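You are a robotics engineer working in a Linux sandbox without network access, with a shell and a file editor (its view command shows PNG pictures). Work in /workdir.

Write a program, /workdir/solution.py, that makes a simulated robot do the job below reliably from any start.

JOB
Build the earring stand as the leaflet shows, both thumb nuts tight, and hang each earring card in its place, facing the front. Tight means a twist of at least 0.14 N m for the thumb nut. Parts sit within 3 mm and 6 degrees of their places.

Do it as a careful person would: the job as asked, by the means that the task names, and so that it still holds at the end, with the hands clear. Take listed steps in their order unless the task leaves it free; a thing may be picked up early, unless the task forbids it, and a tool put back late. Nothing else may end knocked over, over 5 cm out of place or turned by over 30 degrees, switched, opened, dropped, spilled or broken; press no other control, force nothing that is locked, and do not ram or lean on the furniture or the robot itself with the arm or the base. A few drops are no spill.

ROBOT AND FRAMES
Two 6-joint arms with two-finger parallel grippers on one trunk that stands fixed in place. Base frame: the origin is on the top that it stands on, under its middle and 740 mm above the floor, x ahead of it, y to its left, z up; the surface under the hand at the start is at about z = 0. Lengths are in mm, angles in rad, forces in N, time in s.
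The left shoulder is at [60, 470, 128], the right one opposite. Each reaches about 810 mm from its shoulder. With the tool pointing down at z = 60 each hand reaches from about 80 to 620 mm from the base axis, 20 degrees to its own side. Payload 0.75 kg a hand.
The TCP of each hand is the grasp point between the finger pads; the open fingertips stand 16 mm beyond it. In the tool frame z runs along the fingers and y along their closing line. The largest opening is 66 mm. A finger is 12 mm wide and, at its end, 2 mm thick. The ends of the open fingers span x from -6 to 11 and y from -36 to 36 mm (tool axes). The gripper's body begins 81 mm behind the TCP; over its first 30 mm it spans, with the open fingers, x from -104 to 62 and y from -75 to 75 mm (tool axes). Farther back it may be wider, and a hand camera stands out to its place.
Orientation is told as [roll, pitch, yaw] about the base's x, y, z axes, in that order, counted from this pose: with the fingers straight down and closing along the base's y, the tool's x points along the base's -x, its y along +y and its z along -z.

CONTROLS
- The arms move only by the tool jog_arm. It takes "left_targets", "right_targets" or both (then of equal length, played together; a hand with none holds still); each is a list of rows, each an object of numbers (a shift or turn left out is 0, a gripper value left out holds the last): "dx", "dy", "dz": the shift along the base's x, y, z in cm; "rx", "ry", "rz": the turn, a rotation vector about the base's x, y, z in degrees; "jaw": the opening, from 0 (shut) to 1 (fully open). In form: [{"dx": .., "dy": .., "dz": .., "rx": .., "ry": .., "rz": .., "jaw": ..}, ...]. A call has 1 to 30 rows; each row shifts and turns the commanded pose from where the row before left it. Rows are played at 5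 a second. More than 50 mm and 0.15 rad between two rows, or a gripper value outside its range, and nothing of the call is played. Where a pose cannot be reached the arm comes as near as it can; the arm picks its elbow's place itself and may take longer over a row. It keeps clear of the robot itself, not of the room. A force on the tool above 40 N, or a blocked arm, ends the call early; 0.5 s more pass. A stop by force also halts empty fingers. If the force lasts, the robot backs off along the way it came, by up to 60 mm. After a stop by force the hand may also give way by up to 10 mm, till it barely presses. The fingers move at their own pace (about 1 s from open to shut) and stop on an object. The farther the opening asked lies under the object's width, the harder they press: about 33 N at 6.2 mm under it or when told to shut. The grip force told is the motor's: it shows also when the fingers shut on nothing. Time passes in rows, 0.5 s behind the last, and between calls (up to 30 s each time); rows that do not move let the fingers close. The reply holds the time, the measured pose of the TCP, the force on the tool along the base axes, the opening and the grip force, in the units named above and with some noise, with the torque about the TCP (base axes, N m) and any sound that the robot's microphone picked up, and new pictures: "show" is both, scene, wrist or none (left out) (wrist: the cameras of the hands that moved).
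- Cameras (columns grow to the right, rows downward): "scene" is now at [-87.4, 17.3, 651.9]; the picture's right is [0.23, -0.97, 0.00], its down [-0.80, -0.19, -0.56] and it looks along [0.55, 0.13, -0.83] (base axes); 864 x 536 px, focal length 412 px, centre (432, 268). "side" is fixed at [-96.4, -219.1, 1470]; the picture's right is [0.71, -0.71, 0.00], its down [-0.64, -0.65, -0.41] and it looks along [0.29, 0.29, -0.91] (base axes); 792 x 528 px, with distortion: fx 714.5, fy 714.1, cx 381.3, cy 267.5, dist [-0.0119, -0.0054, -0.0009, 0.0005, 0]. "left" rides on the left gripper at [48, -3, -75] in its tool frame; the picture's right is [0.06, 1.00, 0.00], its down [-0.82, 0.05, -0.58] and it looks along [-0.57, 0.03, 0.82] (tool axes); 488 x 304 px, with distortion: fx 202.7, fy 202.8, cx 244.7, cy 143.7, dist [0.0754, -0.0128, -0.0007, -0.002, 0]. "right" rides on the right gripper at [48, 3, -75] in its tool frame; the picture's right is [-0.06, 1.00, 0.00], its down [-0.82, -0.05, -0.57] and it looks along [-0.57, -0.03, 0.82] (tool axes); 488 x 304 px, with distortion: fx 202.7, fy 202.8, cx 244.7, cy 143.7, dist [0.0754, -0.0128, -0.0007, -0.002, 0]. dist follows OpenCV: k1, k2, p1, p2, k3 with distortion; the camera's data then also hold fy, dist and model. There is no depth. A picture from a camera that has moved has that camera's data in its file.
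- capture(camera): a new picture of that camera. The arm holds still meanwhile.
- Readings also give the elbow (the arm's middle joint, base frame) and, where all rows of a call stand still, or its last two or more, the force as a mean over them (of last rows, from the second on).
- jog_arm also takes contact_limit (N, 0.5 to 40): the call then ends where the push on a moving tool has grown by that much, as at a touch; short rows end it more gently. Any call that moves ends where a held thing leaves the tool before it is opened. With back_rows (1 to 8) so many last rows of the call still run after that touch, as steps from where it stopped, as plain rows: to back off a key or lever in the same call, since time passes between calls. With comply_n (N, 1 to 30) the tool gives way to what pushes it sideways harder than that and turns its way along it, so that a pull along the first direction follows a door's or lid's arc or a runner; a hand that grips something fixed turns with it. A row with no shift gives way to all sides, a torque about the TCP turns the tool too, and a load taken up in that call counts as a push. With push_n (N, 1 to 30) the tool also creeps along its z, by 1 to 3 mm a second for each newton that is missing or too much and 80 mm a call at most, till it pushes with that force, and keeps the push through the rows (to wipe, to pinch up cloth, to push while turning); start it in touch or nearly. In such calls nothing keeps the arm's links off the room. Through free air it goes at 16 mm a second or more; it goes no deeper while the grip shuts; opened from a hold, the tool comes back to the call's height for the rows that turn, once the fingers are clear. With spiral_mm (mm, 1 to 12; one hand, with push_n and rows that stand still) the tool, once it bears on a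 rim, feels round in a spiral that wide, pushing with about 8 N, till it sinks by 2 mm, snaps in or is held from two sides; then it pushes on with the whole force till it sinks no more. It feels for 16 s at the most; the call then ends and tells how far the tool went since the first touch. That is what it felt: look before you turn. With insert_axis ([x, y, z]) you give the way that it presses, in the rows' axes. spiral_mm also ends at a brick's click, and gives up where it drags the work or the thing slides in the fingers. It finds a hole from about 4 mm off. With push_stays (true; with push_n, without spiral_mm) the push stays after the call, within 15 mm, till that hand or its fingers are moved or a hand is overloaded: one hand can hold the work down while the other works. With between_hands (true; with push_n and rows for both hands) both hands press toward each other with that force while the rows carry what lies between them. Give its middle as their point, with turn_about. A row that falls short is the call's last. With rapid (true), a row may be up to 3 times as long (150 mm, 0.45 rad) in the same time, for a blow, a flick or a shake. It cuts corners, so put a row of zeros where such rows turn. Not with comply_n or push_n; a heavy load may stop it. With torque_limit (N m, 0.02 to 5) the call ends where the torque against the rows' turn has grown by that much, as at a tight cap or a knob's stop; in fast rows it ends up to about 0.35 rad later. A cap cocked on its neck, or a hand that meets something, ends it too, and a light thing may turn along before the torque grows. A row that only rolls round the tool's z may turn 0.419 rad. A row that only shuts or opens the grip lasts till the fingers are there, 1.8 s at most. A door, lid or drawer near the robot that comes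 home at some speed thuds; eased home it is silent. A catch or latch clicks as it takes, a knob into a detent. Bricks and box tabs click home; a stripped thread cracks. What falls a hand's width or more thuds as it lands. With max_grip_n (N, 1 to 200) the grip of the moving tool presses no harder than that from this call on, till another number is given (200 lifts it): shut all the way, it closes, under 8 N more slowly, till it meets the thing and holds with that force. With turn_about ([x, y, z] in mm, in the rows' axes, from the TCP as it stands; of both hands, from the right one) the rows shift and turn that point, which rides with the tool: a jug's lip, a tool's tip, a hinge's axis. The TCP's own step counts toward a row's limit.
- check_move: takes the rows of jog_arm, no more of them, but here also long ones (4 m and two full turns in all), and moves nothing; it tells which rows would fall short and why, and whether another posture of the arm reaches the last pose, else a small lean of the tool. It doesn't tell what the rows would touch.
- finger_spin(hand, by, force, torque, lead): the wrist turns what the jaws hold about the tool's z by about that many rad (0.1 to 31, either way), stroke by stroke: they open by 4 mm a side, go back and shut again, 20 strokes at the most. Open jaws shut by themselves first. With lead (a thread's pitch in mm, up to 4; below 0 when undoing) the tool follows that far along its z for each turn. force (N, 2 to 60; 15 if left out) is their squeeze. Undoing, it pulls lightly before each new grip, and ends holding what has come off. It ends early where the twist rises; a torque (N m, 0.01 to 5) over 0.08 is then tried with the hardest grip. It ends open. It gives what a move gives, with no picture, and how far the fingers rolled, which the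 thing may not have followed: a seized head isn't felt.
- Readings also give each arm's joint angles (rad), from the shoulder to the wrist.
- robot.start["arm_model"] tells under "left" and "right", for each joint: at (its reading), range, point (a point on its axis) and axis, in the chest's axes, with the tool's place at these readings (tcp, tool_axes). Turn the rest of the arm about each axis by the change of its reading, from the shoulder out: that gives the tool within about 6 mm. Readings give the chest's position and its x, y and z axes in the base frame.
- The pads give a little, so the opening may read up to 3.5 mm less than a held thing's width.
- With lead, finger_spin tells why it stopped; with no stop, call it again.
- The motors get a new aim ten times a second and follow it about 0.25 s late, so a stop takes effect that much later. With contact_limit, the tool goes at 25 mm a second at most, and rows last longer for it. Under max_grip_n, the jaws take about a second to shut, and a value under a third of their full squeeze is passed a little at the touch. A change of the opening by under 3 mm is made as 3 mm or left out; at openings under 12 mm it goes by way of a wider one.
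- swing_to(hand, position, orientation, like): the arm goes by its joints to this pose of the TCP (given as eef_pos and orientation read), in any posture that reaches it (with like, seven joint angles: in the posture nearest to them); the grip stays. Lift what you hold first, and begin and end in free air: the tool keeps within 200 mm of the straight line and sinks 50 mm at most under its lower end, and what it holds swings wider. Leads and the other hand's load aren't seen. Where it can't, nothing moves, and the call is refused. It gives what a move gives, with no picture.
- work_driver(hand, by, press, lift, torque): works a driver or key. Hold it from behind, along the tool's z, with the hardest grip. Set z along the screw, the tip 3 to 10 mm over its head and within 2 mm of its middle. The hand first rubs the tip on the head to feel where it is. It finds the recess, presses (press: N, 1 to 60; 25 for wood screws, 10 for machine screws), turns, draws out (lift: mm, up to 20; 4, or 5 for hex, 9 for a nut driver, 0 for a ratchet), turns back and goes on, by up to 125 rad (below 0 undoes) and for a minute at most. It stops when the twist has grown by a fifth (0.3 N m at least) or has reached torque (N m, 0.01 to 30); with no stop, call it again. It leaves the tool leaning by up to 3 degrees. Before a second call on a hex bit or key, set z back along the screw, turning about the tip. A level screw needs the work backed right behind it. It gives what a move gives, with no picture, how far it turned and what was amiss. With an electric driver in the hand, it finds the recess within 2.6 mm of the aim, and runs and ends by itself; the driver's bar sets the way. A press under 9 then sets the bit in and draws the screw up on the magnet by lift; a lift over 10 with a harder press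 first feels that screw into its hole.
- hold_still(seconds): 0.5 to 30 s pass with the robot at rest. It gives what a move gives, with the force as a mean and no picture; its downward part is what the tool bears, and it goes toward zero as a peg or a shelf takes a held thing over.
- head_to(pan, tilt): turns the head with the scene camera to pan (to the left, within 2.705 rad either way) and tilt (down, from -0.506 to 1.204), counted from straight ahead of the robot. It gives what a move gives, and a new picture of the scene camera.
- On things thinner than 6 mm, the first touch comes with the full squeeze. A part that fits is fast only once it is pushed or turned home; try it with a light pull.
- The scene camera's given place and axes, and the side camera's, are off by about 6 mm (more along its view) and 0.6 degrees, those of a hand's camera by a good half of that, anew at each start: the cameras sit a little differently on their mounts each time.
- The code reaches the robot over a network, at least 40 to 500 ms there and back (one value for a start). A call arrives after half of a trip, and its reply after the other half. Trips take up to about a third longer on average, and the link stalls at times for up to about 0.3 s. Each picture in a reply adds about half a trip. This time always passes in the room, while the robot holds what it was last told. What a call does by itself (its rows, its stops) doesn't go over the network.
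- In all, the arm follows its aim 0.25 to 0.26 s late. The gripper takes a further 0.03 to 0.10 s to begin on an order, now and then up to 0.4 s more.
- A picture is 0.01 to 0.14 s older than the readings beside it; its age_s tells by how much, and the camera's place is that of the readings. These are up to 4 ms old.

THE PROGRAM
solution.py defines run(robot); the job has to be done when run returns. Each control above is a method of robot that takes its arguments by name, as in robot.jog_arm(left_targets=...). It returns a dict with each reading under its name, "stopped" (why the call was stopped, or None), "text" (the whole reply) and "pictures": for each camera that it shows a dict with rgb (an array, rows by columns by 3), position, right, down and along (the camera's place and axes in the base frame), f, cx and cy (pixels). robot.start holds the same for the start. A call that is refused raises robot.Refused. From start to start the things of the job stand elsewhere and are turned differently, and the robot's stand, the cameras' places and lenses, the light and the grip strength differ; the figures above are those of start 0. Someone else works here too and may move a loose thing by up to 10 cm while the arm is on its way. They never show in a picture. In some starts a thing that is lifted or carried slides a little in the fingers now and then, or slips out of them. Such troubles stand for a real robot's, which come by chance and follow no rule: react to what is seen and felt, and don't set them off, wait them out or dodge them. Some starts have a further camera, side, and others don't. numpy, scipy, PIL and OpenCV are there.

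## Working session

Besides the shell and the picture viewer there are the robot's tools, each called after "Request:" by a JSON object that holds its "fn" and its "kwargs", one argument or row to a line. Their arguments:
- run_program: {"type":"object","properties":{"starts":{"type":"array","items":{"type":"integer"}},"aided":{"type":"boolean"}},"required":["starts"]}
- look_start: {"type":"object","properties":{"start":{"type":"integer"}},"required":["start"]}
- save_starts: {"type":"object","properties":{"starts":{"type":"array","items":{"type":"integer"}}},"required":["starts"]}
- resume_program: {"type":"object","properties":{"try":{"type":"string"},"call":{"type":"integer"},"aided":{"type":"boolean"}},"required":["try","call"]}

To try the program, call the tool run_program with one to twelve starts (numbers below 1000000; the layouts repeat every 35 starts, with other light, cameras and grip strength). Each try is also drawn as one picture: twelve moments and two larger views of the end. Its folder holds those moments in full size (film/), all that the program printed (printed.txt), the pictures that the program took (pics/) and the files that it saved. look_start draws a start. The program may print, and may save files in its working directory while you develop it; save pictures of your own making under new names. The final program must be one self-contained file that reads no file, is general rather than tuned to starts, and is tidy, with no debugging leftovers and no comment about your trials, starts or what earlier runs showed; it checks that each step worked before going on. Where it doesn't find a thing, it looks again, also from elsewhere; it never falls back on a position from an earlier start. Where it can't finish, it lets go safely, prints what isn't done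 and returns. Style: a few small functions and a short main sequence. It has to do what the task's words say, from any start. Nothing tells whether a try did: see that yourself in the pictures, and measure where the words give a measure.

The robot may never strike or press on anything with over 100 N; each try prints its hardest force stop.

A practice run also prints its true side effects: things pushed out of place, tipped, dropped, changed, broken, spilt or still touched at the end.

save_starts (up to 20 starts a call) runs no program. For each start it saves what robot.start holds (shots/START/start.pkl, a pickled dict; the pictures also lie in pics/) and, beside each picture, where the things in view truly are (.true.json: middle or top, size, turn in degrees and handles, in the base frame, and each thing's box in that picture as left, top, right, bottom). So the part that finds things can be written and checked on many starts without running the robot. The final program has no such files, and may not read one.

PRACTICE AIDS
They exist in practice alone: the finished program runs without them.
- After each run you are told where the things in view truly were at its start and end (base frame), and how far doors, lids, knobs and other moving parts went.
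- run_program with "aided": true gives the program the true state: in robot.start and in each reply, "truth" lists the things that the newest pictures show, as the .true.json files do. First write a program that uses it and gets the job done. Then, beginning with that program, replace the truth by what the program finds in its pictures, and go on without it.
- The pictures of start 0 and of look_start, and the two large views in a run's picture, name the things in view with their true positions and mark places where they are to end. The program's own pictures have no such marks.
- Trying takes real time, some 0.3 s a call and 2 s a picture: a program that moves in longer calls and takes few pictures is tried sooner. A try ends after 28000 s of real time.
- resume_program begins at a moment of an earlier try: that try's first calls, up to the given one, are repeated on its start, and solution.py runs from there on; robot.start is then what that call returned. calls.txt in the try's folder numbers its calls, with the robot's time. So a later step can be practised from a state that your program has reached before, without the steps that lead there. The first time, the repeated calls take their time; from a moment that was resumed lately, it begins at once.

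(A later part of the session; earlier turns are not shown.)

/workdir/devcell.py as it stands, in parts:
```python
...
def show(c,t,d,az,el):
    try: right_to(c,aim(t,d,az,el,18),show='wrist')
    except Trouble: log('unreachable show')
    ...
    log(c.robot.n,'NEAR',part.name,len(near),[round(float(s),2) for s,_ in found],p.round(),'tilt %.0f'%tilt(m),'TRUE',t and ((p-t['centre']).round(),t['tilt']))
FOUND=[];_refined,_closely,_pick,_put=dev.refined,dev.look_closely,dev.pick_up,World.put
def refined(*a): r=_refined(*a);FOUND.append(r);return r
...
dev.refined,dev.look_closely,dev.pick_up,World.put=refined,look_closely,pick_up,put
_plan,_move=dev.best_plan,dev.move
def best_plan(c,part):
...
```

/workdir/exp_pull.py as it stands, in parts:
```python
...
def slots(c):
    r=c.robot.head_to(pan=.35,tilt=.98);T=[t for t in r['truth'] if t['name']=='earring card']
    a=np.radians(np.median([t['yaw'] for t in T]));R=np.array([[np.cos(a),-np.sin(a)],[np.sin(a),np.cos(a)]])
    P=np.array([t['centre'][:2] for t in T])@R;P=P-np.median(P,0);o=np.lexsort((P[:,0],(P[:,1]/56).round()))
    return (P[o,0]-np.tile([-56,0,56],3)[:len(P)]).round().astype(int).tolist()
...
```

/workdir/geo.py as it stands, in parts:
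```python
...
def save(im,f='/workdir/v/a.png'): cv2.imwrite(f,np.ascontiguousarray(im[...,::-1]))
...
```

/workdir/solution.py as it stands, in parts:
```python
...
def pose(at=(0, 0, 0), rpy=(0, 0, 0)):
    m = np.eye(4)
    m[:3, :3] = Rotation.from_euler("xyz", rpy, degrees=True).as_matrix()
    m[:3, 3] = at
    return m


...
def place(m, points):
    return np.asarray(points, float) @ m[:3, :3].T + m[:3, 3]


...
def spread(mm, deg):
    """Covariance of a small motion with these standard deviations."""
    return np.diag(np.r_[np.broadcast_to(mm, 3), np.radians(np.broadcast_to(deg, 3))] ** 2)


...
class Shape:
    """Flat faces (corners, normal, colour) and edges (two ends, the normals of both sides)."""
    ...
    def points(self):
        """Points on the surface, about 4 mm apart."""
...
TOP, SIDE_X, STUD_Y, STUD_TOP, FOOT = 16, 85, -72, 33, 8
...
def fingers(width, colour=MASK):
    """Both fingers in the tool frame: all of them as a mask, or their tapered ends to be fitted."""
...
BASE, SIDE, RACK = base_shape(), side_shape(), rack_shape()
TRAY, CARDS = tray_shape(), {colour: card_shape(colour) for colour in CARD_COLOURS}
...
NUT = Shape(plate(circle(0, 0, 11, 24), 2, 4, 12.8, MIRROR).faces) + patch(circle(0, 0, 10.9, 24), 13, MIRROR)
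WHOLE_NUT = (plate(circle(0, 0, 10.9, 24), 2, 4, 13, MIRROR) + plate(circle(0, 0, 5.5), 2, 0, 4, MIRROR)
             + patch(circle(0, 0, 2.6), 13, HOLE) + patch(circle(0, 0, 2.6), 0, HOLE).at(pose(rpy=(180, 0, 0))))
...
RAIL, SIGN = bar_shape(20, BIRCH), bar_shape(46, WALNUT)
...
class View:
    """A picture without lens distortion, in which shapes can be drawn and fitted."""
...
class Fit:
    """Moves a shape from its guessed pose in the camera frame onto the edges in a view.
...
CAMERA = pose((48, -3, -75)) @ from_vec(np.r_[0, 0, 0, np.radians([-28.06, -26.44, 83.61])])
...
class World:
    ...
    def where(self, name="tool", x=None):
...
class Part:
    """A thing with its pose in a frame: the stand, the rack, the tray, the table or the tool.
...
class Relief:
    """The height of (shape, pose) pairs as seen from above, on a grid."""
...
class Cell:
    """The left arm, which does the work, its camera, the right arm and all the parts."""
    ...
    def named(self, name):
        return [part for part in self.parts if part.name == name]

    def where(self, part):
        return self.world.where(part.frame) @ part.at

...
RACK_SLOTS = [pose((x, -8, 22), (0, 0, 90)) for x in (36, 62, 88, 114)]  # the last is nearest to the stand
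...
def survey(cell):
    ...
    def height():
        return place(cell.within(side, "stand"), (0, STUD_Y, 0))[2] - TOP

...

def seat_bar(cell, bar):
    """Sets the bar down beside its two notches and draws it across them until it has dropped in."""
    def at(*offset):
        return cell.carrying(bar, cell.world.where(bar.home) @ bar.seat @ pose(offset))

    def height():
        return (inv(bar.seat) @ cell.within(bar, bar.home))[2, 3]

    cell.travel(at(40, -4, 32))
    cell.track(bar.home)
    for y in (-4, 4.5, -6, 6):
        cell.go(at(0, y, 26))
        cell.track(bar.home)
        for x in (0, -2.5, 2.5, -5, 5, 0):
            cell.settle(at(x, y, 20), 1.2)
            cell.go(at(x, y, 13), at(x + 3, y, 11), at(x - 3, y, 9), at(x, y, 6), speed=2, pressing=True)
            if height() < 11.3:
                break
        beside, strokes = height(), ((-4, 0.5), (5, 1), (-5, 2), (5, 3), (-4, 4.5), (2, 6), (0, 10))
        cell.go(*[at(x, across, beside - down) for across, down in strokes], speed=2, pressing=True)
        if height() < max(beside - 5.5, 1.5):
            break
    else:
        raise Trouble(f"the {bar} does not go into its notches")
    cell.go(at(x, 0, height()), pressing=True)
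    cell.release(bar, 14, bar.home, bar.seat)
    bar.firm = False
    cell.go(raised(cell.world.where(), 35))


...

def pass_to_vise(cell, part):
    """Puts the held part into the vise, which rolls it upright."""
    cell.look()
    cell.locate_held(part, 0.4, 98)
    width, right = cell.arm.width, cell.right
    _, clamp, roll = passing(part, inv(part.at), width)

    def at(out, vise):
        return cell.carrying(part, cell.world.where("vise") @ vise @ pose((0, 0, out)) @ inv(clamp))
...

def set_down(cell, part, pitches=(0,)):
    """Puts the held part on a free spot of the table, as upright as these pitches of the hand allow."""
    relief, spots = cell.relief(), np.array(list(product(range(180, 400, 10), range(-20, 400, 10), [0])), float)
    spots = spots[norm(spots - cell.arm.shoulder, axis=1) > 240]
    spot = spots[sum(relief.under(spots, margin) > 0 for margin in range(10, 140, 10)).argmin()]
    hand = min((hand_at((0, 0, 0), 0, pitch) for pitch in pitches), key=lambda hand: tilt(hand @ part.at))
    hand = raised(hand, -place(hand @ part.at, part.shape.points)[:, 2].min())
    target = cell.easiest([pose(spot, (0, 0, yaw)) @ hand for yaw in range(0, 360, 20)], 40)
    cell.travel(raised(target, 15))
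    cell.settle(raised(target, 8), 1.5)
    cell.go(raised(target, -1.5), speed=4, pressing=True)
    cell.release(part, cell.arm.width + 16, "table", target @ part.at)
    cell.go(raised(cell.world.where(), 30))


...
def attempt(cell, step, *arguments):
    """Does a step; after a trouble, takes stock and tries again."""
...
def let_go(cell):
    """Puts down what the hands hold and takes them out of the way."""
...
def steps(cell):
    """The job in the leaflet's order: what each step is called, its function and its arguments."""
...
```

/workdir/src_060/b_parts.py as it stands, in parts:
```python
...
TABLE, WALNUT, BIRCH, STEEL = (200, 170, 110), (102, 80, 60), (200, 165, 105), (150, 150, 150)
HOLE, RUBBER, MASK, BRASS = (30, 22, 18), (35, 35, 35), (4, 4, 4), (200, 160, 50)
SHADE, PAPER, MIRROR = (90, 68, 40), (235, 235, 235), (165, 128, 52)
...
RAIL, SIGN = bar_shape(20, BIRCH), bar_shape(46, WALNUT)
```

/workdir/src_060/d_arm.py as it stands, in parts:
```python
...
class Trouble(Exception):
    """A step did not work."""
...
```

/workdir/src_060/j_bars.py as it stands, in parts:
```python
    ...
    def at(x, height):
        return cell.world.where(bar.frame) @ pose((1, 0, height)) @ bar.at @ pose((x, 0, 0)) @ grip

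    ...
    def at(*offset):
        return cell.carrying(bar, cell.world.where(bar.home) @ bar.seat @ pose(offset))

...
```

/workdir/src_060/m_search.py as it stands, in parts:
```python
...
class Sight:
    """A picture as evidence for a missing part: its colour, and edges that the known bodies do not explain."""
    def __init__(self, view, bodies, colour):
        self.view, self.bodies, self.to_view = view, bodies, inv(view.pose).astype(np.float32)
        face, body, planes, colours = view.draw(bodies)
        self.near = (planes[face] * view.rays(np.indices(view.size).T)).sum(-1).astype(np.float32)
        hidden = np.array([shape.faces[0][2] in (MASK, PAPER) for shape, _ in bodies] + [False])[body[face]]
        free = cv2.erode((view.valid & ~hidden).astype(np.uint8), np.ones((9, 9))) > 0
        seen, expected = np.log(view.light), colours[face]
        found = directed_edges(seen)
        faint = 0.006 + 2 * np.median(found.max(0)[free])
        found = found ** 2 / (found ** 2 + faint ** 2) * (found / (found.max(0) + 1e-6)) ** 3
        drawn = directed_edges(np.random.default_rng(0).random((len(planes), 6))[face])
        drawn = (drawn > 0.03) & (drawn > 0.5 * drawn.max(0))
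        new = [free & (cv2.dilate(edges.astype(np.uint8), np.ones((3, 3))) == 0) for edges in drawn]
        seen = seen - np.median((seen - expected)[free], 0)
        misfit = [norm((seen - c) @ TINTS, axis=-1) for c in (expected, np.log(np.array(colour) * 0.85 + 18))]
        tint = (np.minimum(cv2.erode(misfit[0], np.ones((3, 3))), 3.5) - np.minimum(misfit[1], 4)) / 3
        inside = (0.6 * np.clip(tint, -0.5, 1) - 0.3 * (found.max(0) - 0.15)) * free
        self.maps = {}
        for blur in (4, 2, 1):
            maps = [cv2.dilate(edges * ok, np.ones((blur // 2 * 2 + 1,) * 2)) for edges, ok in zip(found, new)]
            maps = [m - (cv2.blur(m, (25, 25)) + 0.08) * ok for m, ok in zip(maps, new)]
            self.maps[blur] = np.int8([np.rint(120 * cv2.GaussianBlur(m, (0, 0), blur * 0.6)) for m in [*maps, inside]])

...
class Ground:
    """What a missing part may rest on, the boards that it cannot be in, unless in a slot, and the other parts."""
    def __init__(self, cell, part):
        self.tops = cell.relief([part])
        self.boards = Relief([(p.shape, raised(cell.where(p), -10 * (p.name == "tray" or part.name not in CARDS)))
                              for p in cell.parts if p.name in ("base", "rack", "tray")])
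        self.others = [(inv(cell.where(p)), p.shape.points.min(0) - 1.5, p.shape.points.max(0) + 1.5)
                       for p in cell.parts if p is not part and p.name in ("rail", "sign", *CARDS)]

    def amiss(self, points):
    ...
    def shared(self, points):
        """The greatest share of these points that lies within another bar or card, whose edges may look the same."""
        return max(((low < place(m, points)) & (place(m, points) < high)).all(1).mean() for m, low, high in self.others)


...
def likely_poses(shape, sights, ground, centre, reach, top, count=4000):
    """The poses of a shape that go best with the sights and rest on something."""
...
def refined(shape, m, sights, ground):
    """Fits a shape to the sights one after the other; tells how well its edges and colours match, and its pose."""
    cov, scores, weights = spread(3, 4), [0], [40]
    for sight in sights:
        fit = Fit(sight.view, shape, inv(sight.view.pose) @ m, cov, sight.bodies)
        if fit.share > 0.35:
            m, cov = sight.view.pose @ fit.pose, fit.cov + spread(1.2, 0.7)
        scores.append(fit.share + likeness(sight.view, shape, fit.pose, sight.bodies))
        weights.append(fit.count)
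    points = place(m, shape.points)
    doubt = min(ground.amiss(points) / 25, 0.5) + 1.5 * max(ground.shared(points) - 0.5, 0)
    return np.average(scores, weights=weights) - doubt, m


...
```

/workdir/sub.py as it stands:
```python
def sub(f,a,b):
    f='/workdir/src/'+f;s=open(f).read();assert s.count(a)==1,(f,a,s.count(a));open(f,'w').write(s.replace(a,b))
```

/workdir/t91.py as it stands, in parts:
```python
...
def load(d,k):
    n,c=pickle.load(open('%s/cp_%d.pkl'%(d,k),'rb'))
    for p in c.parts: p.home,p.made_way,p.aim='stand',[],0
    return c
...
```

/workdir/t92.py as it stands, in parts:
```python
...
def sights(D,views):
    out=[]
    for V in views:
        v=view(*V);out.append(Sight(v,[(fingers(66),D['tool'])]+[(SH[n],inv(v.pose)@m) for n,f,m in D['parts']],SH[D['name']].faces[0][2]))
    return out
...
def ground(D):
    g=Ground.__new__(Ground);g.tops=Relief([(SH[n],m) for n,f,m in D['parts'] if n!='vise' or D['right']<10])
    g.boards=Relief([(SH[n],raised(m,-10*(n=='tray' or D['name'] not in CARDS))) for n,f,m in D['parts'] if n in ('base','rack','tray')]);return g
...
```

```bash
cd /workdir; grep -n head_to runs/059_start140/calls.txt | head -9 | tr '\n' ';'; echo; grep -n "release" src/h_sides.py src/i_nuts.py; grep -n "nut.at\|nut.shape\|nut.firm\|side.firm\|nut.frame" src/i_nuts.py src/h_sides.py; grep -n "def nut_seat\|def side_seat" -A3 src/*.py; python3 - <<'EOF'
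L=[l.split() for l in open('/workdir/runs/059_start140/calls.txt')]
h=[int(c[0]) for c in L if c[3]=='head_to']
n=[k for k in h if k>20][0]
print([' '.join(c) for c in L[n-14:n+1]])
EOF
```

```text
3:3 7.5 s head_to;4:4 11.7 s head_to;5:5 15.6 s head_to;6:6 19.9 s head_to;324:324 654.9 s head_to;397:397 874.4 s head_to;429:429 938.7 s head_to;461:461 1002.5 s head_to;487:487 1059.5 s head_to;
src/h_sides.py:42:    cell.release(side, 24, "stand", pose((x, 0, TOP)))
src/i_nuts.py:61:                cell.release(nut, 32, "stand", pose((x, STUD_Y, 28)))
src/i_nuts.py:8:    expected, ground = nut.at, cell.relief([nut]).under(nut.at[:3, 3]).clip(0, 18)
src/i_nuts.py:10:    for nut.at in candidates(cell.view, maps, NUT, pose((*expected[:2, 3], ground)), reach, [0])[:2]:
src/i_nuts.py:13:    nut.at = expected
src/i_nuts.py:19:        grips = [pose(nut.at[:3, 3], (0, 0, yaw)) @ hand_at((-2.5, 0, 5), 0, pitch)
src/i_nuts.py:23:    nut.shape, nut.frame, nut.at = NUT, "table", upright(cell.where(nut))
src/i_nuts.py:27:    target = inv(nut.at) @ grip()
src/i_nuts.py:28:    cell.travel(raised(nut.at @ target, 15))
src/i_nuts.py:31:    cell.settle(nut.at @ target, 1.2)
src/i_nuts.py:32:    nut.at[:3, :3] = pose(rpy=(0, 0, np.degrees(turn_about_z(cell.world.where() @ DOWN))))[:3, :3]
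src/i_nuts.py:45:    (first, last), held = stroke_ends(cell, x), nut.at
src/i_nuts.py:54:        nut.at = held
src/i_nuts.py:122:    nut.at = pose((x, STUD_Y, TOP + FOOT))
['311 630.4 s capture', '312 632.9 s jog_arm', '313 633.1 s capture', '314 634.9 s jog_arm', '315 636.4 s jog_arm', '316 637.7 s jog_arm', '317 639.2 s jog_arm', '318 640.9 s jog_arm', '319 642.6 s jog_arm', '320 643.6 s jog_arm', '321 643.8 s capture', '322 649.8 s jog_arm', '323 653.8 s jog_arm', '324 654.9 s head_to', '325 661.9 s jog_arm']
```

View /workdir/runs/059_start140/film.png

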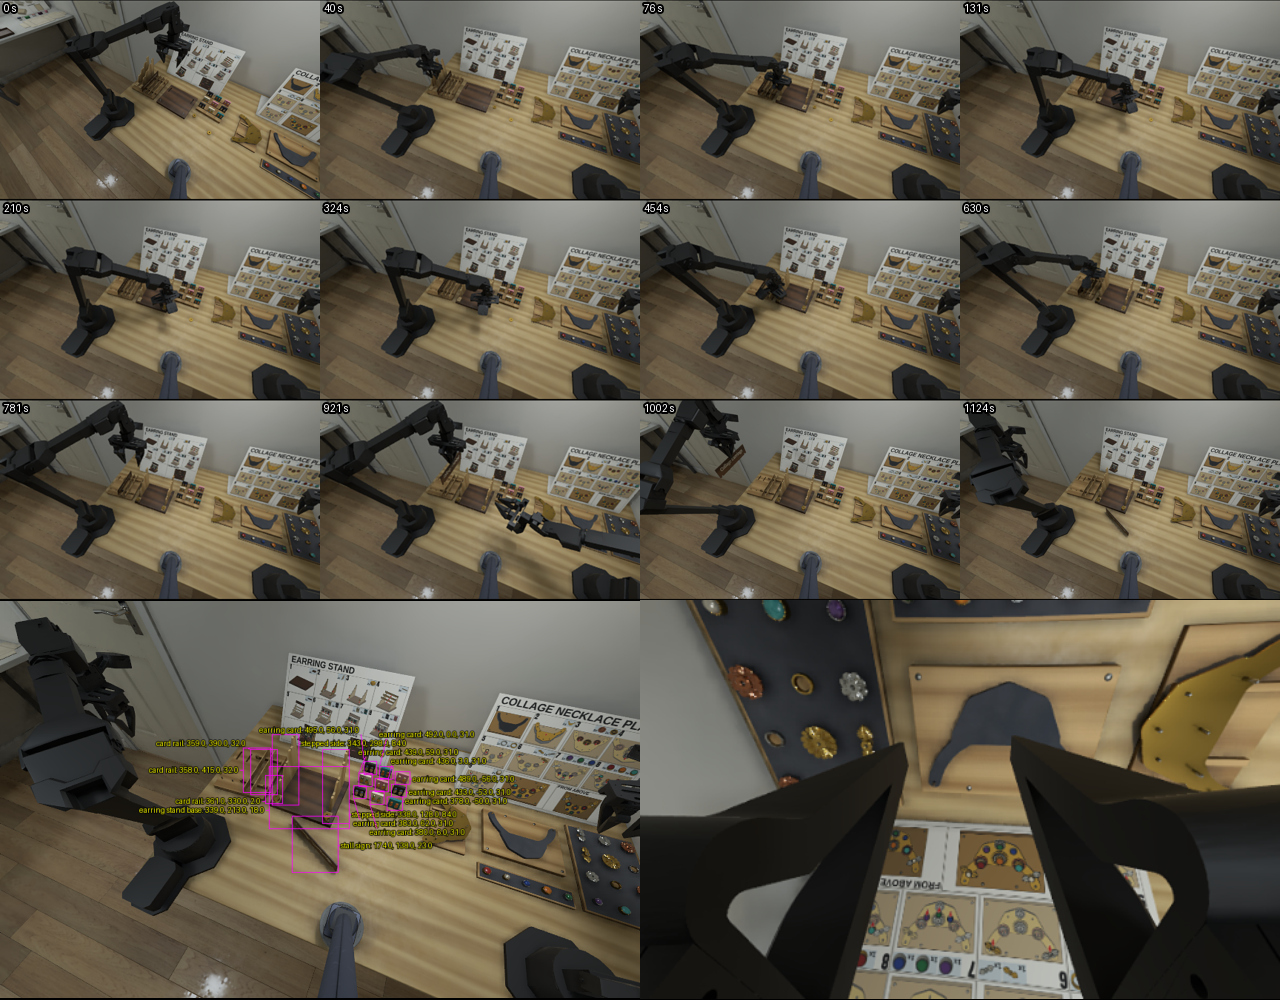

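```bash
cd /workdir; grep -n "start" src/d_arm.py | head; grep -n "start\|arm_model" devcell.py | head -8; cat > exp60.py <<'EOF'
"resume after the slip of the first rail: rebuild the state, then go on with the normal job up to the sign"
import sys, time, inspect as insp
import numpy as np
import solution_060 as S
from solution_060 import *
np.set_printoptions(suppress=True, precision=1, linewidth=150)
def d6(m): return np.r_[m[:3,3], Rotation.from_matrix(m[:3,:3]).as_euler('xyz', degrees=True)]
def traced(name, show):
    f = getattr(S, name)
    def g(cell, *a, **k):
        t = time.process_time()
        try:
            r = f(cell, *a, **k)
        except Exception as e:
            print(name, 'raised', e); raise
        print('t=%d' % cell.arm.reply['time'], name, show(cell, a, r), 'cpu %d' % (time.process_time() - t)); return r
    setattr(S, name, g)
def main(robot, lost=(360, 345, 40)):
    lp = S.list_parts
    def list_parts(cell):
        lp(cell)
        for side, x in zip(cell.named('side'), (SIDE_X, -SIDE_X)): side.frame, side.at = 'stand', pose((x, 0, TOP))
    S.list_parts = list_parts
    traced('look_closely', lambda c, a, r: '%.2f %s' % (r, d6(c.where(a[0]))))
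    traced('search', lambda c, a, r: d6(c.where(a[0])))
    traced('best_plan', lambda c, a, r: (len(r[0]), r[1] is not None, r[2] and r[2][1]))
    for n in ('push', 'pick_up', 'pass_to_vise', 'set_down'): traced(n, lambda c, a, r: '')
    src = insp.getsource(S.seat_bar).replace('for y in (-4, 4.5, -6, 6):', 'for y in ORDER():').replace(
        '        if height() < max(', '        print("   y", y, "x", x, "beside %.1f end %.1f" % (beside, height()))\n        if height() < max(')
    orders = iter([(4.5, -4, -6, 6), (-6, -4, 4.5, 6), (6, -4, 4.5, -6), (6, -4, 4.5, -6)] + [(-4, 4.5, -6, 6)] * 30)
    S.ORDER = lambda: next(orders)
    exec(src, S.__dict__)
    cell = Cell(robot)
    S.survey(cell)
    for nut, x in zip(cell.named('nut'), (SIDE_X, -SIDE_X)): nut.frame, nut.at = 'stand', pose((x, STUD_Y, TOP + FOOT))
    job = S.steps(cell)[4:8]
    cell.named('rail')[0].sought_at = np.array(lost, float)
    for k, step in enumerate(job):
        if k == 1:   # exercise the set-down path with troubles raised in software
            left = {'seat_bar': 2, 'pass_to_vise': 1}
            for n in left:
                def g(cell, *a, n=n, f=getattr(S, n)):
                    if left[n]:
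                        left[n] -= 1; raise Trouble('injected in ' + n)
                    return f(cell, *a)
                setattr(S, n, g)
        try:
            S.attempt(cell, *step[1:]); print('done', step[0])
        except S.Failure as e:
            print('FAILED', step[0], e); break
    S.let_go(cell)
EOF
./sol.sh "" exp60; cat solution.py
```

```text
19:        model = robot.start["arm_model"][hand]
20:        chest = np.array(robot.start["chest position"])
26:        self.read(robot.start)
29:        self.restart()
85:    def restart(self):
122:                self.restart()
128:        start, rows = self.q, self.rows(path, nudge) or [{}]
135:            noise = np.where(abs(self.q - start) > 0.01, 0.0035, 0.01) + np.maximum(abs(self.missed) - 0.02, 0)
146:        self.restart()
54:        rb.start={**pickle.load(open('/workdir/runs/%s/rec.pkl'%d,'rb'))[2],**rb.start};c.right=Arm(rb,'right')
64:    rb=Rec(robot);c=Cell(rb);c.right=Arm(rb,'right');T=rb.start['truth']
128:def main(robot,start=None,until=99,TRIES=5,ks=None,before=None):
133:        if a[0].startswith('Not done'): out.append(a[0])
138:        if start:
139:            c=restore(robot,*start);watch(c.robot);k=start[1]
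import sys; sys.path.insert(0,'/workdir')
from exp60 import main
def run(robot): main(robot)
```

Request:
{"fn": "save_starts", "kwargs": {
  "starts": [140]
}}

```text
shots/140: start.pkl, pics/000_scene.true.json, pics/000_right.true.json, pics/000_left.true.json, pics/000_side.true.json
```

```bash
cd /workdir; sed -i "s|^    cell = Cell(robot)|    import pickle; robot.start = {**pickle.load(open('/workdir/shots/140/start.pkl', 'rb')), **robot.start}\n    cell = Cell(robot)|" exp60.py; python3 -c "
import exp60,pickle
print(list(pickle.load(open('/workdir/shots/140/start.pkl','rb')).keys()))"
```

```text
['stopped', 'text', 'time', 'left_eef_pos', 'left_orientation', 'left_force', 'left_torque', 'left_grip_width', 'left_finger_force', 'left_joint angles', 'left_elbow', 'right_eef_pos', 'right_orientation', 'right_force', 'right_torque', 'right_grip_width', 'right_finger_force', 'right_joint angles', 'right_elbow', 'chest position', 'chest axes', 'head pan, tilt', 'pictures', 'arm_model']
```

Request:
{"fn": "resume_program", "kwargs": {
  "try": "runs/059_start140",
  "call": 323,
  "aided": false
}}

```text
start 140: the program ran to its end; ended at 2219 s after 472 calls; force stops 0; side effects: none; picture: runs/062_start140/film.png
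truly, at the start (base frame, mm): earring stand base middle [346.0, 212.0, 18.0], turned -90.0 degrees; stepped side middle [361.0, 518.0, 84.0], turned -87.0 degrees; stepped side middle [363.0, 478.0, 84.0], turned -87.0 degrees; card rail middle [360.0, 364.0, 32.0], turned 3.0 degrees; card rail middle [359.0, 390.0, 32.0], turned 3.0 degrees; card rail middle [358.0, 416.0, 32.0], turned 3.0 degrees; stall sign middle [357.0, 441.0, 45.0], turned 3.0 degrees; earring card middle [436.0, 3.0, 31.0], turned -93.0 degrees; earring card middle [383.0, 62.0, 31.0], turned -93.0 degrees; earring card middle [489.0, -56.0, 31.0], turned -93.0 degrees; earring card middle [378.0, -50.0, 31.0], turned -93.0 degrees; earring card middle [439.0, 59.0, 31.0], turned -93.0 degrees; earring card middle [492.0, 0.0, 31.0], turned -93.0 degrees; earring card middle [433.0, -53.0, 31.0], turned -93.0 degrees; earring card middle [380.0, 6.0, 31.0], turned -93.0 degrees; earring card middle [495.0, 56.0, 31.0], turned -93.0 degrees
truly, at the end (base frame, mm): earring stand base middle [331.0, 172.0, 18.0], turned -88.0 degrees; stepped side middle [330.0, 258.0, 84.0], turned -88.0 degrees; stepped side middle [335.0, 87.0, 84.0], turned -88.0 degrees; card rail middle [361.0, 330.0, 2.0], turned -1.0 degrees; card rail middle [353.0, 390.0, 32.0], turned 3.0 degrees; card rail middle [352.0, 416.0, 32.0], turned 3.0 degrees; stall sign middle [306.0, 189.0, 71.0], turned -89.0 degrees; earring card middle [442.0, -6.0, 31.0], turned -88.0 degrees; earring card middle [385.0, 48.0, 31.0], turned -88.0 degrees; earring card middle [500.0, -61.0, 31.0], turned -88.0 degrees; earring card middle [388.0, -65.0, 31.0], turned -88.0 degrees; earring card middle [441.0, 49.0, 31.0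], turned -88.0 degrees; earring card middle [498.0, -5.0, 31.0], turned -88.0 degrees; earring card middle [444.0, -63.0, 31.0], turned -88.0 degrees; earring card middle [386.0, -8.0, 31.0], turned -88.0 degrees; earring card middle [497.0, 51.0, 31.0], turned -88.0 degrees
t=781 look_closely 1.20 [367.9 436.3  47.6   7.8   0.1   1.4] cpu 23
t=781 search [367.9 436.3  47.6   7.8   0.1   1.4] cpu 68
   y 4.5 x 2.5 beside 8.8 end 7.5
   y -4 x 0 beside 11.3 end 7.5
   y -6 x 0 beside 10.9 end 10.7
   y 6 x 0 beside 10.4 end 6.4
Trouble: the rail does not go into its notches
   y -6 x 2.5 beside 8.7 end 8.7
   y -4 x 2.5 beside 8.2 end 4.3
   y 4.5 x 0 beside 6.5 end 4.6
   y 6 x 0 beside 10.5 end 4.5
Trouble: the rail is not on the stand
t=1150 look_closely 0.63 [314.3 169.5  65.1   1.3  -0.5 -88.4] cpu 24
t=1263 look_closely 0.66 [ 311.7  172.8   79.  -175.6    2.   -90.8] cpu 31
t=1383 look_closely 0.66 [312.2 168.2  59.4  -1.1  -1.8  88.9] cpu 35
t=1463 look_closely 0.92 [ 392.6 -165.2    5.6   40.3   -1.   178.7] cpu 22
t=1463 search [ 392.6 -165.2    5.6   40.3   -1.   178.7] cpu 370
t=1463 best_plan (0, False, 3) cpu 2
pick_up raised the rail is not between the fingers
Trouble: the rail is not between the fingers
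t=1612 look_closely 0.92 [ 392.5 -154.2   18.5  146.7    0.5   -1.3] cpu 10
t=1612 search [ 392.5 -154.2   18.5  146.7    0.5   -1.3] cpu 41
t=1612 best_plan (0, False, 3) cpu 1
Trouble: a move was cut short: out of reach
t=1733 look_closely 0.91 [ 393.2 -153.8   19.   146.3    0.9   -1.4] cpu 12
t=1733 search [ 393.2 -153.8   19.   146.3    0.9   -1.4] cpu 45
t=1733 best_plan (0, False, 3) cpu 2
pick_up raised the rail is not between the fingers
Trouble: the rail is not between the fingers
t=1871 look_closely 0.98 [ 394.2 -165.     1.5   33.3   -1.3  178.4] cpu 10
t=1871 search [ 394.2 -165.     1.5   33.3   -1.3  178.4] cpu 41
t=1871 best_plan (0, False, 3) cpu 1
pick_up raised the rail is not between the fingers
Trouble: the rail is not between the fingers
t=2008 look_closely 0.93 [ 392.7 -165.4    1.3  -33.3    2.5   -2.5] cpu 11
t=2008 search [ 392.7 -165.4    1.3  -33.3    2.5   -2.5] cpu 43
t=2008 best_plan (0, False, 3) cpu 1
pick_up raised the rail is not between the fingers
Trouble: the rail is not between the fingers
t=2144 look_closely 0.97 [ 393.6 -165.     1.6  -33.5    1.3   -1.7] cpu 11
t=2144 search [ 393.6 -165.     1.6  -33.5    1.3   -1.7] cpu 44
t=2144 best_plan (0, False, 3) cpu 1
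pick_up raised the rail is not between the fingers
Trouble: the rail is not between the fingers
FAILED a rail the rail is not between the fingers
```

```bash
cd /workdir; cp solution_060.py solution.py; awk '$1>323 && $1<385 {printf "%s:%s ", $1, substr($4,1,3)}' runs/062_start140/calls.txt; echo; head -3 runs/062_start140/calls.txt; ls runs/062_start140/pics | head -50 | tr '\n' ' '; cat sheet.py; grep -n "def likeness" -A14 src/*.py
```

```text
324:jog 325:jog 326:hea 327:hea 328:hea 329:hea 330:jog 331:cap 332:jog 333:cap 334:jog 335:cap 336:jog 337:cap 338:jog 339:cap 340:jog 341:cap 342:jog 343:cap 344:jog 345:cap 346:jog 347:cap 348:jog 349:jog 350:cap 351:jog 352:cap 353:jog 354:cap 355:jog 356:cap 357:jog 358:cap 359:jog 360:cap 361:jog 362:cap 363:jog 364:jog 365:jog 366:jog 367:jog 368:cap 369:jog 370:cap 371:jog 372:jog 373:jog 374:jog 375:jog 376:jog 377:jog 378:jog 379:jog 380:jog 381:jog 382:jog 383:jog 384:jog 
1 1.8 s jog_arm
2 6.1 s jog_arm
3 7.5 s head_to
375_scene.json 375_scene.png 376_scene.json 376_scene.png 377_scene.json 377_scene.png 378_scene.json 378_scene.png 380_left.json 380_left.png 382_left.json 382_left.png 384_left.json 384_left.png 386_left.json 386_left.png 388_left.json 388_left.png 390_left.json 390_left.png 393_left.json 393_left.png 395_left.json 395_left.png 397_left.json 397_left.png 401_left.json 401_left.png 403_left.json 403_left.png 405_left.json 405_left.png 407_left.json 407_left.png 409_left.json 409_left.png 412_left.json 412_left.png 414_left.json 414_left.png 420_left.json 420_left.png 422_left.json 422_left.png 443_left.json 443_left.png 450_left.json 450_left.png 459_left.json 459_left.png import sys,glob
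from PIL import Image,ImageDraw
d=sys.argv[1];ns=[int(a) for a in sys.argv[2:]]
calls=[l.split() for l in open(f'runs/{d}/calls.txt')]
pics=sorted(glob.glob(f'runs/{d}/pics/*_left.png'),key=lambda p:int(p.split('/')[-1].split('_')[0]))
caps=[int(c[0]) for c in calls if c[3]=='capture']
pics=pics[-len(caps):]
W=Image.new('RGB',(488*4,304*((len(ns)+3)//4)))
for k,n in enumerate(ns):
    i=Image.open(pics[caps.index(n)]).convert('RGB');ImageDraw.Draw(i).text((4,4),str(n),fill='yellow');W.paste(i,(488*(k%4),304*(k//4)))
W.save('v/sheet.png');print(len(pics),len(caps))
src/c_wsearch.py:48:def likeness(view, shape, m, others):
src/c_wsearch.py-49-    """How well the colours of a shape at this pose, and of the table round it, go with the picture's (-1 to 1)."""
src/c_wsearch.py-50-    face, body, _, colours = view.draw([(shape, m), *others])
src/c_wsearch.py-51-    own = (body[face] == 0).astype(np.uint8)
src/c_wsearch.py-52-    area = (cv2.dilate(own, np.ones((7, 7))) > 0) & (body[face] <= 0) & view.valid
src/c_wsearch.py-53-    if area.sum() < 20:
src/c_wsearch.py-54-        return 0.
src/c_wsearch.py-55-    expected, seen = colours[face[area]], np.log(view.light[area])
src/c_wsearch.py-56-    expected, seen = expected - expected.mean(0), seen - seen.mean(0)
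src/c_wsearch.py-57-    return (expected * seen).sum() / max(norm(expected) * norm(seen), 1e-6)
src/c_wsearch.py-58-
src/c_wsearch.py-59-
src/c_wsearch.py-60-def find(view, shape, centre, reach, turns, others):
src/c_wsearch.py-61-    """The pose of a shape that stands on the table within reach of the centre, or None."""
src/c_wsearch.py-62-    best, least = None, 1.0
```

```bash
cd /workdir; python3 - <<'EOF'
from PIL import Image, ImageDraw
ns=[386,388,390,393,395,397,401,403,405]
W=Image.new('RGB',(488*3,304*3))
for k,n in enumerate(ns):
    i=Image.open(f'runs/062_start140/pics/{n}_left.png').convert('RGB');ImageDraw.Draw(i).text((4,4),str(n),fill='yellow');W.paste(i,(488*(k%3),304*(k//3)))
W.save('v/sheet.png')
EOF
```

```text
(no output)
```

View /workdir/v/sheet.png

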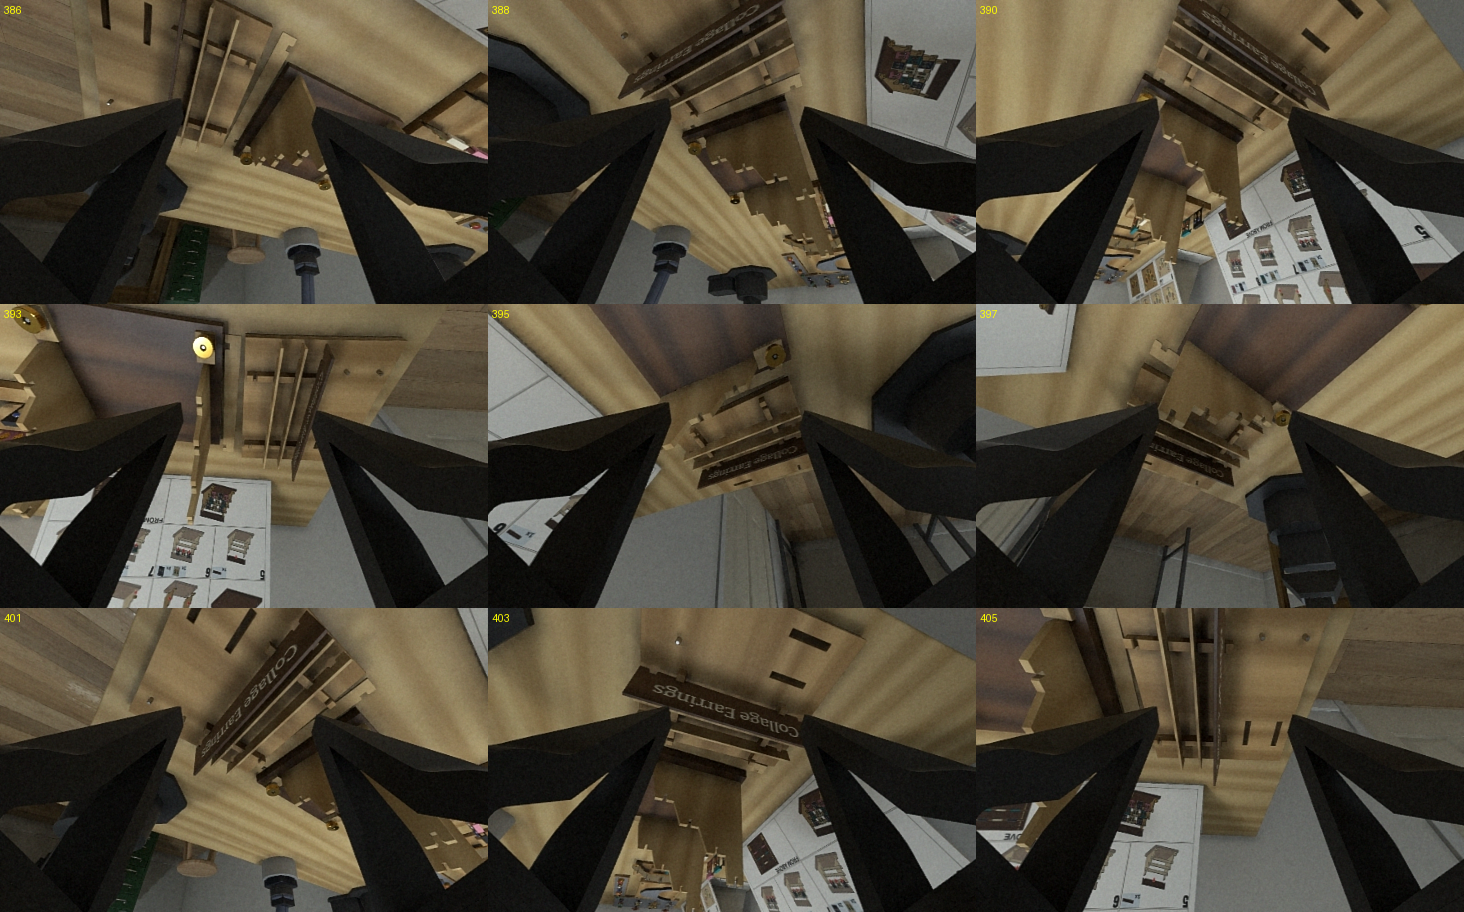

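```bash
cd /workdir; export OMP_NUM_THREADS=1 OPENBLAS_NUM_THREADS=1; cat > /tmp/ed.py <<'EOF'
from sub import sub
sub('m_search.py', '''        self.others = [(inv(cell.where(p)), p.shape.points.min(0) - 1.5, p.shape.points.max(0) + 1.5)
                       for p in cell.parts if p is not part and p.name in ("rail", "sign", *CARDS)]
''', '''        self.others = [(inv(cell.where(p)) , p.shape.points) for p in cell.parts
                       if p is not part and p.name in ("rail", "sign", *CARDS)]
'''.replace(') ,', '),'))
sub('m_search.py', '''        """The greatest share of these points that lies within another bar or card, whose edges may look the same."""
        return max(((low < place(m, points)) & (place(m, points) < high)).all(1).mean() for m, low, high in self.others)
''', '''        """The greatest share of these points that lies within another card, or a bar that may lean in its slots."""
        shares = []
        for m, body in self.others:
            local = place(m, points)
            slack = 2 + np.maximum(local[:, 2:], 0) * (0, 0.18, 0)
            shares.append(((body.min(0) - slack < local) & (local < body.max(0) + slack)).all(1).mean())
        return max(shares)
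''')
sub('j_bars.py', 'for y in (-4, 4.5, -6, 6):', 'for y in (-4, -6.5, 4, -4):')
EOF
PYTHONPATH=/workdir python3 /tmp/ed.py; python3 build.py; python3 names.py; cp solution.py solution_063.py; cp solution_060.py solution.py
cat > /tmp/t.py <<'EOF'
import sys,json,time; sys.path.insert(0,'/workdir')
from solution_063 import *
from PIL import Image
from types import SimpleNamespace as NS
np.set_printoptions(suppress=True,precision=1,linewidth=150)
def d6(m): return np.r_[m[:3,3],Rotation.from_matrix(m[:3,:3]).as_euler('xyz',degrees=True)]
F={'stand':pose((339,213,0),(0,0,-90)),'rack':pose((351,441.6,22),(0,0,3))@inv(RACK_SLOTS[0]),'tray':pose((436,3,0),(0,0,-93))}
parts=[]; cell=NS(parts=parts,add=lambda *a:parts.append(Part(*a)),where=lambda p:F[p.frame]@p.at)
cell.relief=lambda but:Relief([(p.shape,cell.where(p)) for p in parts if p not in but])
list_parts(cell)
for s,x in zip([p for p in parts if p.name=='side'],(85,-85)): s.frame,s.at='stand',pose((x,0,TOP))
rail=[p for p in parts if p.name=='rail'][0]; oth=[p for p in parts if p is not rail]
scene=sum((p.shape.at(cell.where(p)) for p in oth if p.frame!='tray' and p.name!='sign'),Shape())
C=pose((345,330,20)); scene=scene.at(inv(C)); FI=[(fingers(66),inv(CAMERA))]; sights=[]
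for n in (386,388,390,393,395,397):
    j=json.load(open(f'/workdir/runs/062_start140/pics/{n}_left.json')); j['rgb']=np.array(Image.open(f'/workdir/runs/062_start140/pics/{n}_left.png').convert('RGB')); v=View(j)
    f=max((Fit(v,scene,pose(rpy=(a,b,0))@inv(v.pose)@C,spread(6,2.5),FI) for a in (-3,0,3) for b in (-3,0,3)),key=lambda f:f.share)
    v.pose=C@inv(f.pose); print(n,'%.2f'%f.share,end='; ')
    sights.append(Sight(v,FI+[(p.shape,inv(v.pose)@cell.where(p)) for p in oth],RAIL.faces[0][2]))
g=Ground(cell,rail); print()
gs=[cell.where(rail),*likely_poses(RAIL,sights,g,np.array([360,345,40.]),180,52)]
gs+=[cell.where(parts[8])@pose(rpy=(7.8,0,0))@pose((17,0,26)),pose((361,330,1.5),(90,0,-1))@pose((0,0,-10)),pose((361,330,1.5),(-90,0,-1))@pose((0,0,-10))]
for m in gs:
    s,m=refined(RAIL,m,sights,g); print('%.2f shared %.2f'%(s,g.shared(place(m,RAIL.points))),place(m,RAIL.middle),d6(m)[3:])
EOF
timeout 150 python3 /tmp/t.py
```

```text
undefined set()
unused ['__add__', '__str__']
2422 lines; long: 0
386 0.70; 388 0.70; 390 0.70; 393 0.65; 395 0.67; 397 0.66; 
0.41 shared 0.00 [359.1 349.3  34.1] [2.1 1.5 3.5]
0.68 shared 0.83 [352.1 440.3  60.2] [ -19.9    0.1 -175.8]
0.46 shared 1.00 [352.2 439.8  57.7] [ -13.7   -0.3 -175.7]
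0.39 shared 1.00 [352.5 441.2  59.4] [21.8 -0.2  4. ]
0.42 shared 1.00 [351.8 440.5  59.3] [ -18.8   -0.2 -175.7]
0.59 shared 0.74 [352.9 434.8  51.1] [ 157.1   -0.6 -176.7]
0.47 shared 0.86 [351.9 436.6  49.5] [23.5  1.7  4.2]
0.41 shared 1.00 [351.9 440.   58.7] [19.   0.   4.4]
0.45 shared 0.94 [354.9 440.4  57.6] [ 165.9   -0.4 -175.8]
0.37 shared 1.00 [350.5 439.2  59. ] [ 168.2   -0.3 -176.1]
0.36 shared 1.00 [350.7 439.6  58.5] [-166.3   -0.1    3.3]
0.53 shared 0.87 [366.6 439.2  59. ] [4.1 0.  4.3]
0.75 shared 0.00 [358.  331.   -0.1] [89.8  0.2  0.7]
0.83 shared 0.00 [358.1 330.7   0.6] [-89.6   0.    0.6]
```

```bash
cd /workdir; export OMP_NUM_THREADS=1 OPENBLAS_NUM_THREADS=1; cat > /tmp/ed.py <<'EOF'
from sub import sub
sub('m_search.py', '''        hidden = np.array([shape.faces[0][2] in (MASK, PAPER) for shape, _ in bodies] + [False])[body[face]]
''', '''        lettered = SIGN if colour == BIRCH else None  # its pale letters could pass for birch
        hidden = np.array([s is lettered or s.faces[0][2] in (MASK, PAPER) for s, _ in bodies] + [False])[body[face]]
''')
sub('m_search.py', '+ 1.5 * max(ground.shared', '+ 2.5 * max(ground.shared')
EOF
PYTHONPATH=/workdir python3 /tmp/ed.py; python3 build.py; python3 names.py; cp solution.py solution_063.py; cp solution_060.py solution.py; grep -n "BIRCH *=\|BIRCH,.*=" src/b_parts.py | head -2; timeout 150 python3 /tmp/t.py
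```

```text
undefined set()
unused ['__add__', '__str__']
2423 lines; long: 0
5:TABLE, WALNUT, BIRCH, STEEL = (200, 170, 110), (102, 80, 60), (200, 165, 105), (150, 150, 150)
386 0.70; 388 0.70; 390 0.70; 393 0.65; 395 0.67; 397 0.66; 
0.41 shared 0.00 [359.1 349.3  34.1] [2.1 1.5 3.5]
0.82 shared 0.00 [357.9 330.6   0.8] [-87.5  -0.1   0.6]
0.82 shared 0.00 [357.8 330.9   0.9] [  87.7   -0.1 -179.3]
0.69 shared 0.45 [351.2 426.2  27.7] [81.2 -1.1  3.1]
0.66 shared 0.33 [339.4 429.4  25.4] [ -72.1    1.7 -177.2]
0.74 shared 0.19 [343.7 432.2  22.3] [ -73.6   -0.8 -175.9]
0.80 shared 0.26 [348.9 431.3  22.1] [81.2 -0.9  3.1]
0.70 shared 0.06 [335.3 432.4  20.1] [ -78.8    0.4 -176.3]
0.72 shared 0.20 [331.9 430.7  22.7] [-104.5    0.3    3.7]
0.61 shared 0.20 [335.3 430.8  22.2] [-106.5   -3.5    3.3]
0.59 shared 0.33 [336.3 427.5  27.6] [ 105.8   -2.8 -175.9]
0.15 shared 0.87 [366.6 439.2  59. ] [4.1 0.  4.3]
0.75 shared 0.00 [358.  331.   -0.1] [89.8  0.2  0.7]
0.83 shared 0.00 [358.1 330.7   0.6] [-89.6   0.    0.6]
```

```bash
cd /workdir; cp solution_063.py solution.py; rm -rf src_063; cp -r src src_063; python3 -c "
from solution import *
print([type(s.faces[0][2]).__name__ for s in (WHOLE_NUT,NUT,SIDE,RAIL,SIGN,*CARDS.values())])"; grep -c "open(\|pickle\|sys.path" solution.py
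```

```text
['tuple', 'tuple', 'tuple', 'tuple', 'tuple', 'tuple', 'tuple', 'tuple', 'tuple']
0
```

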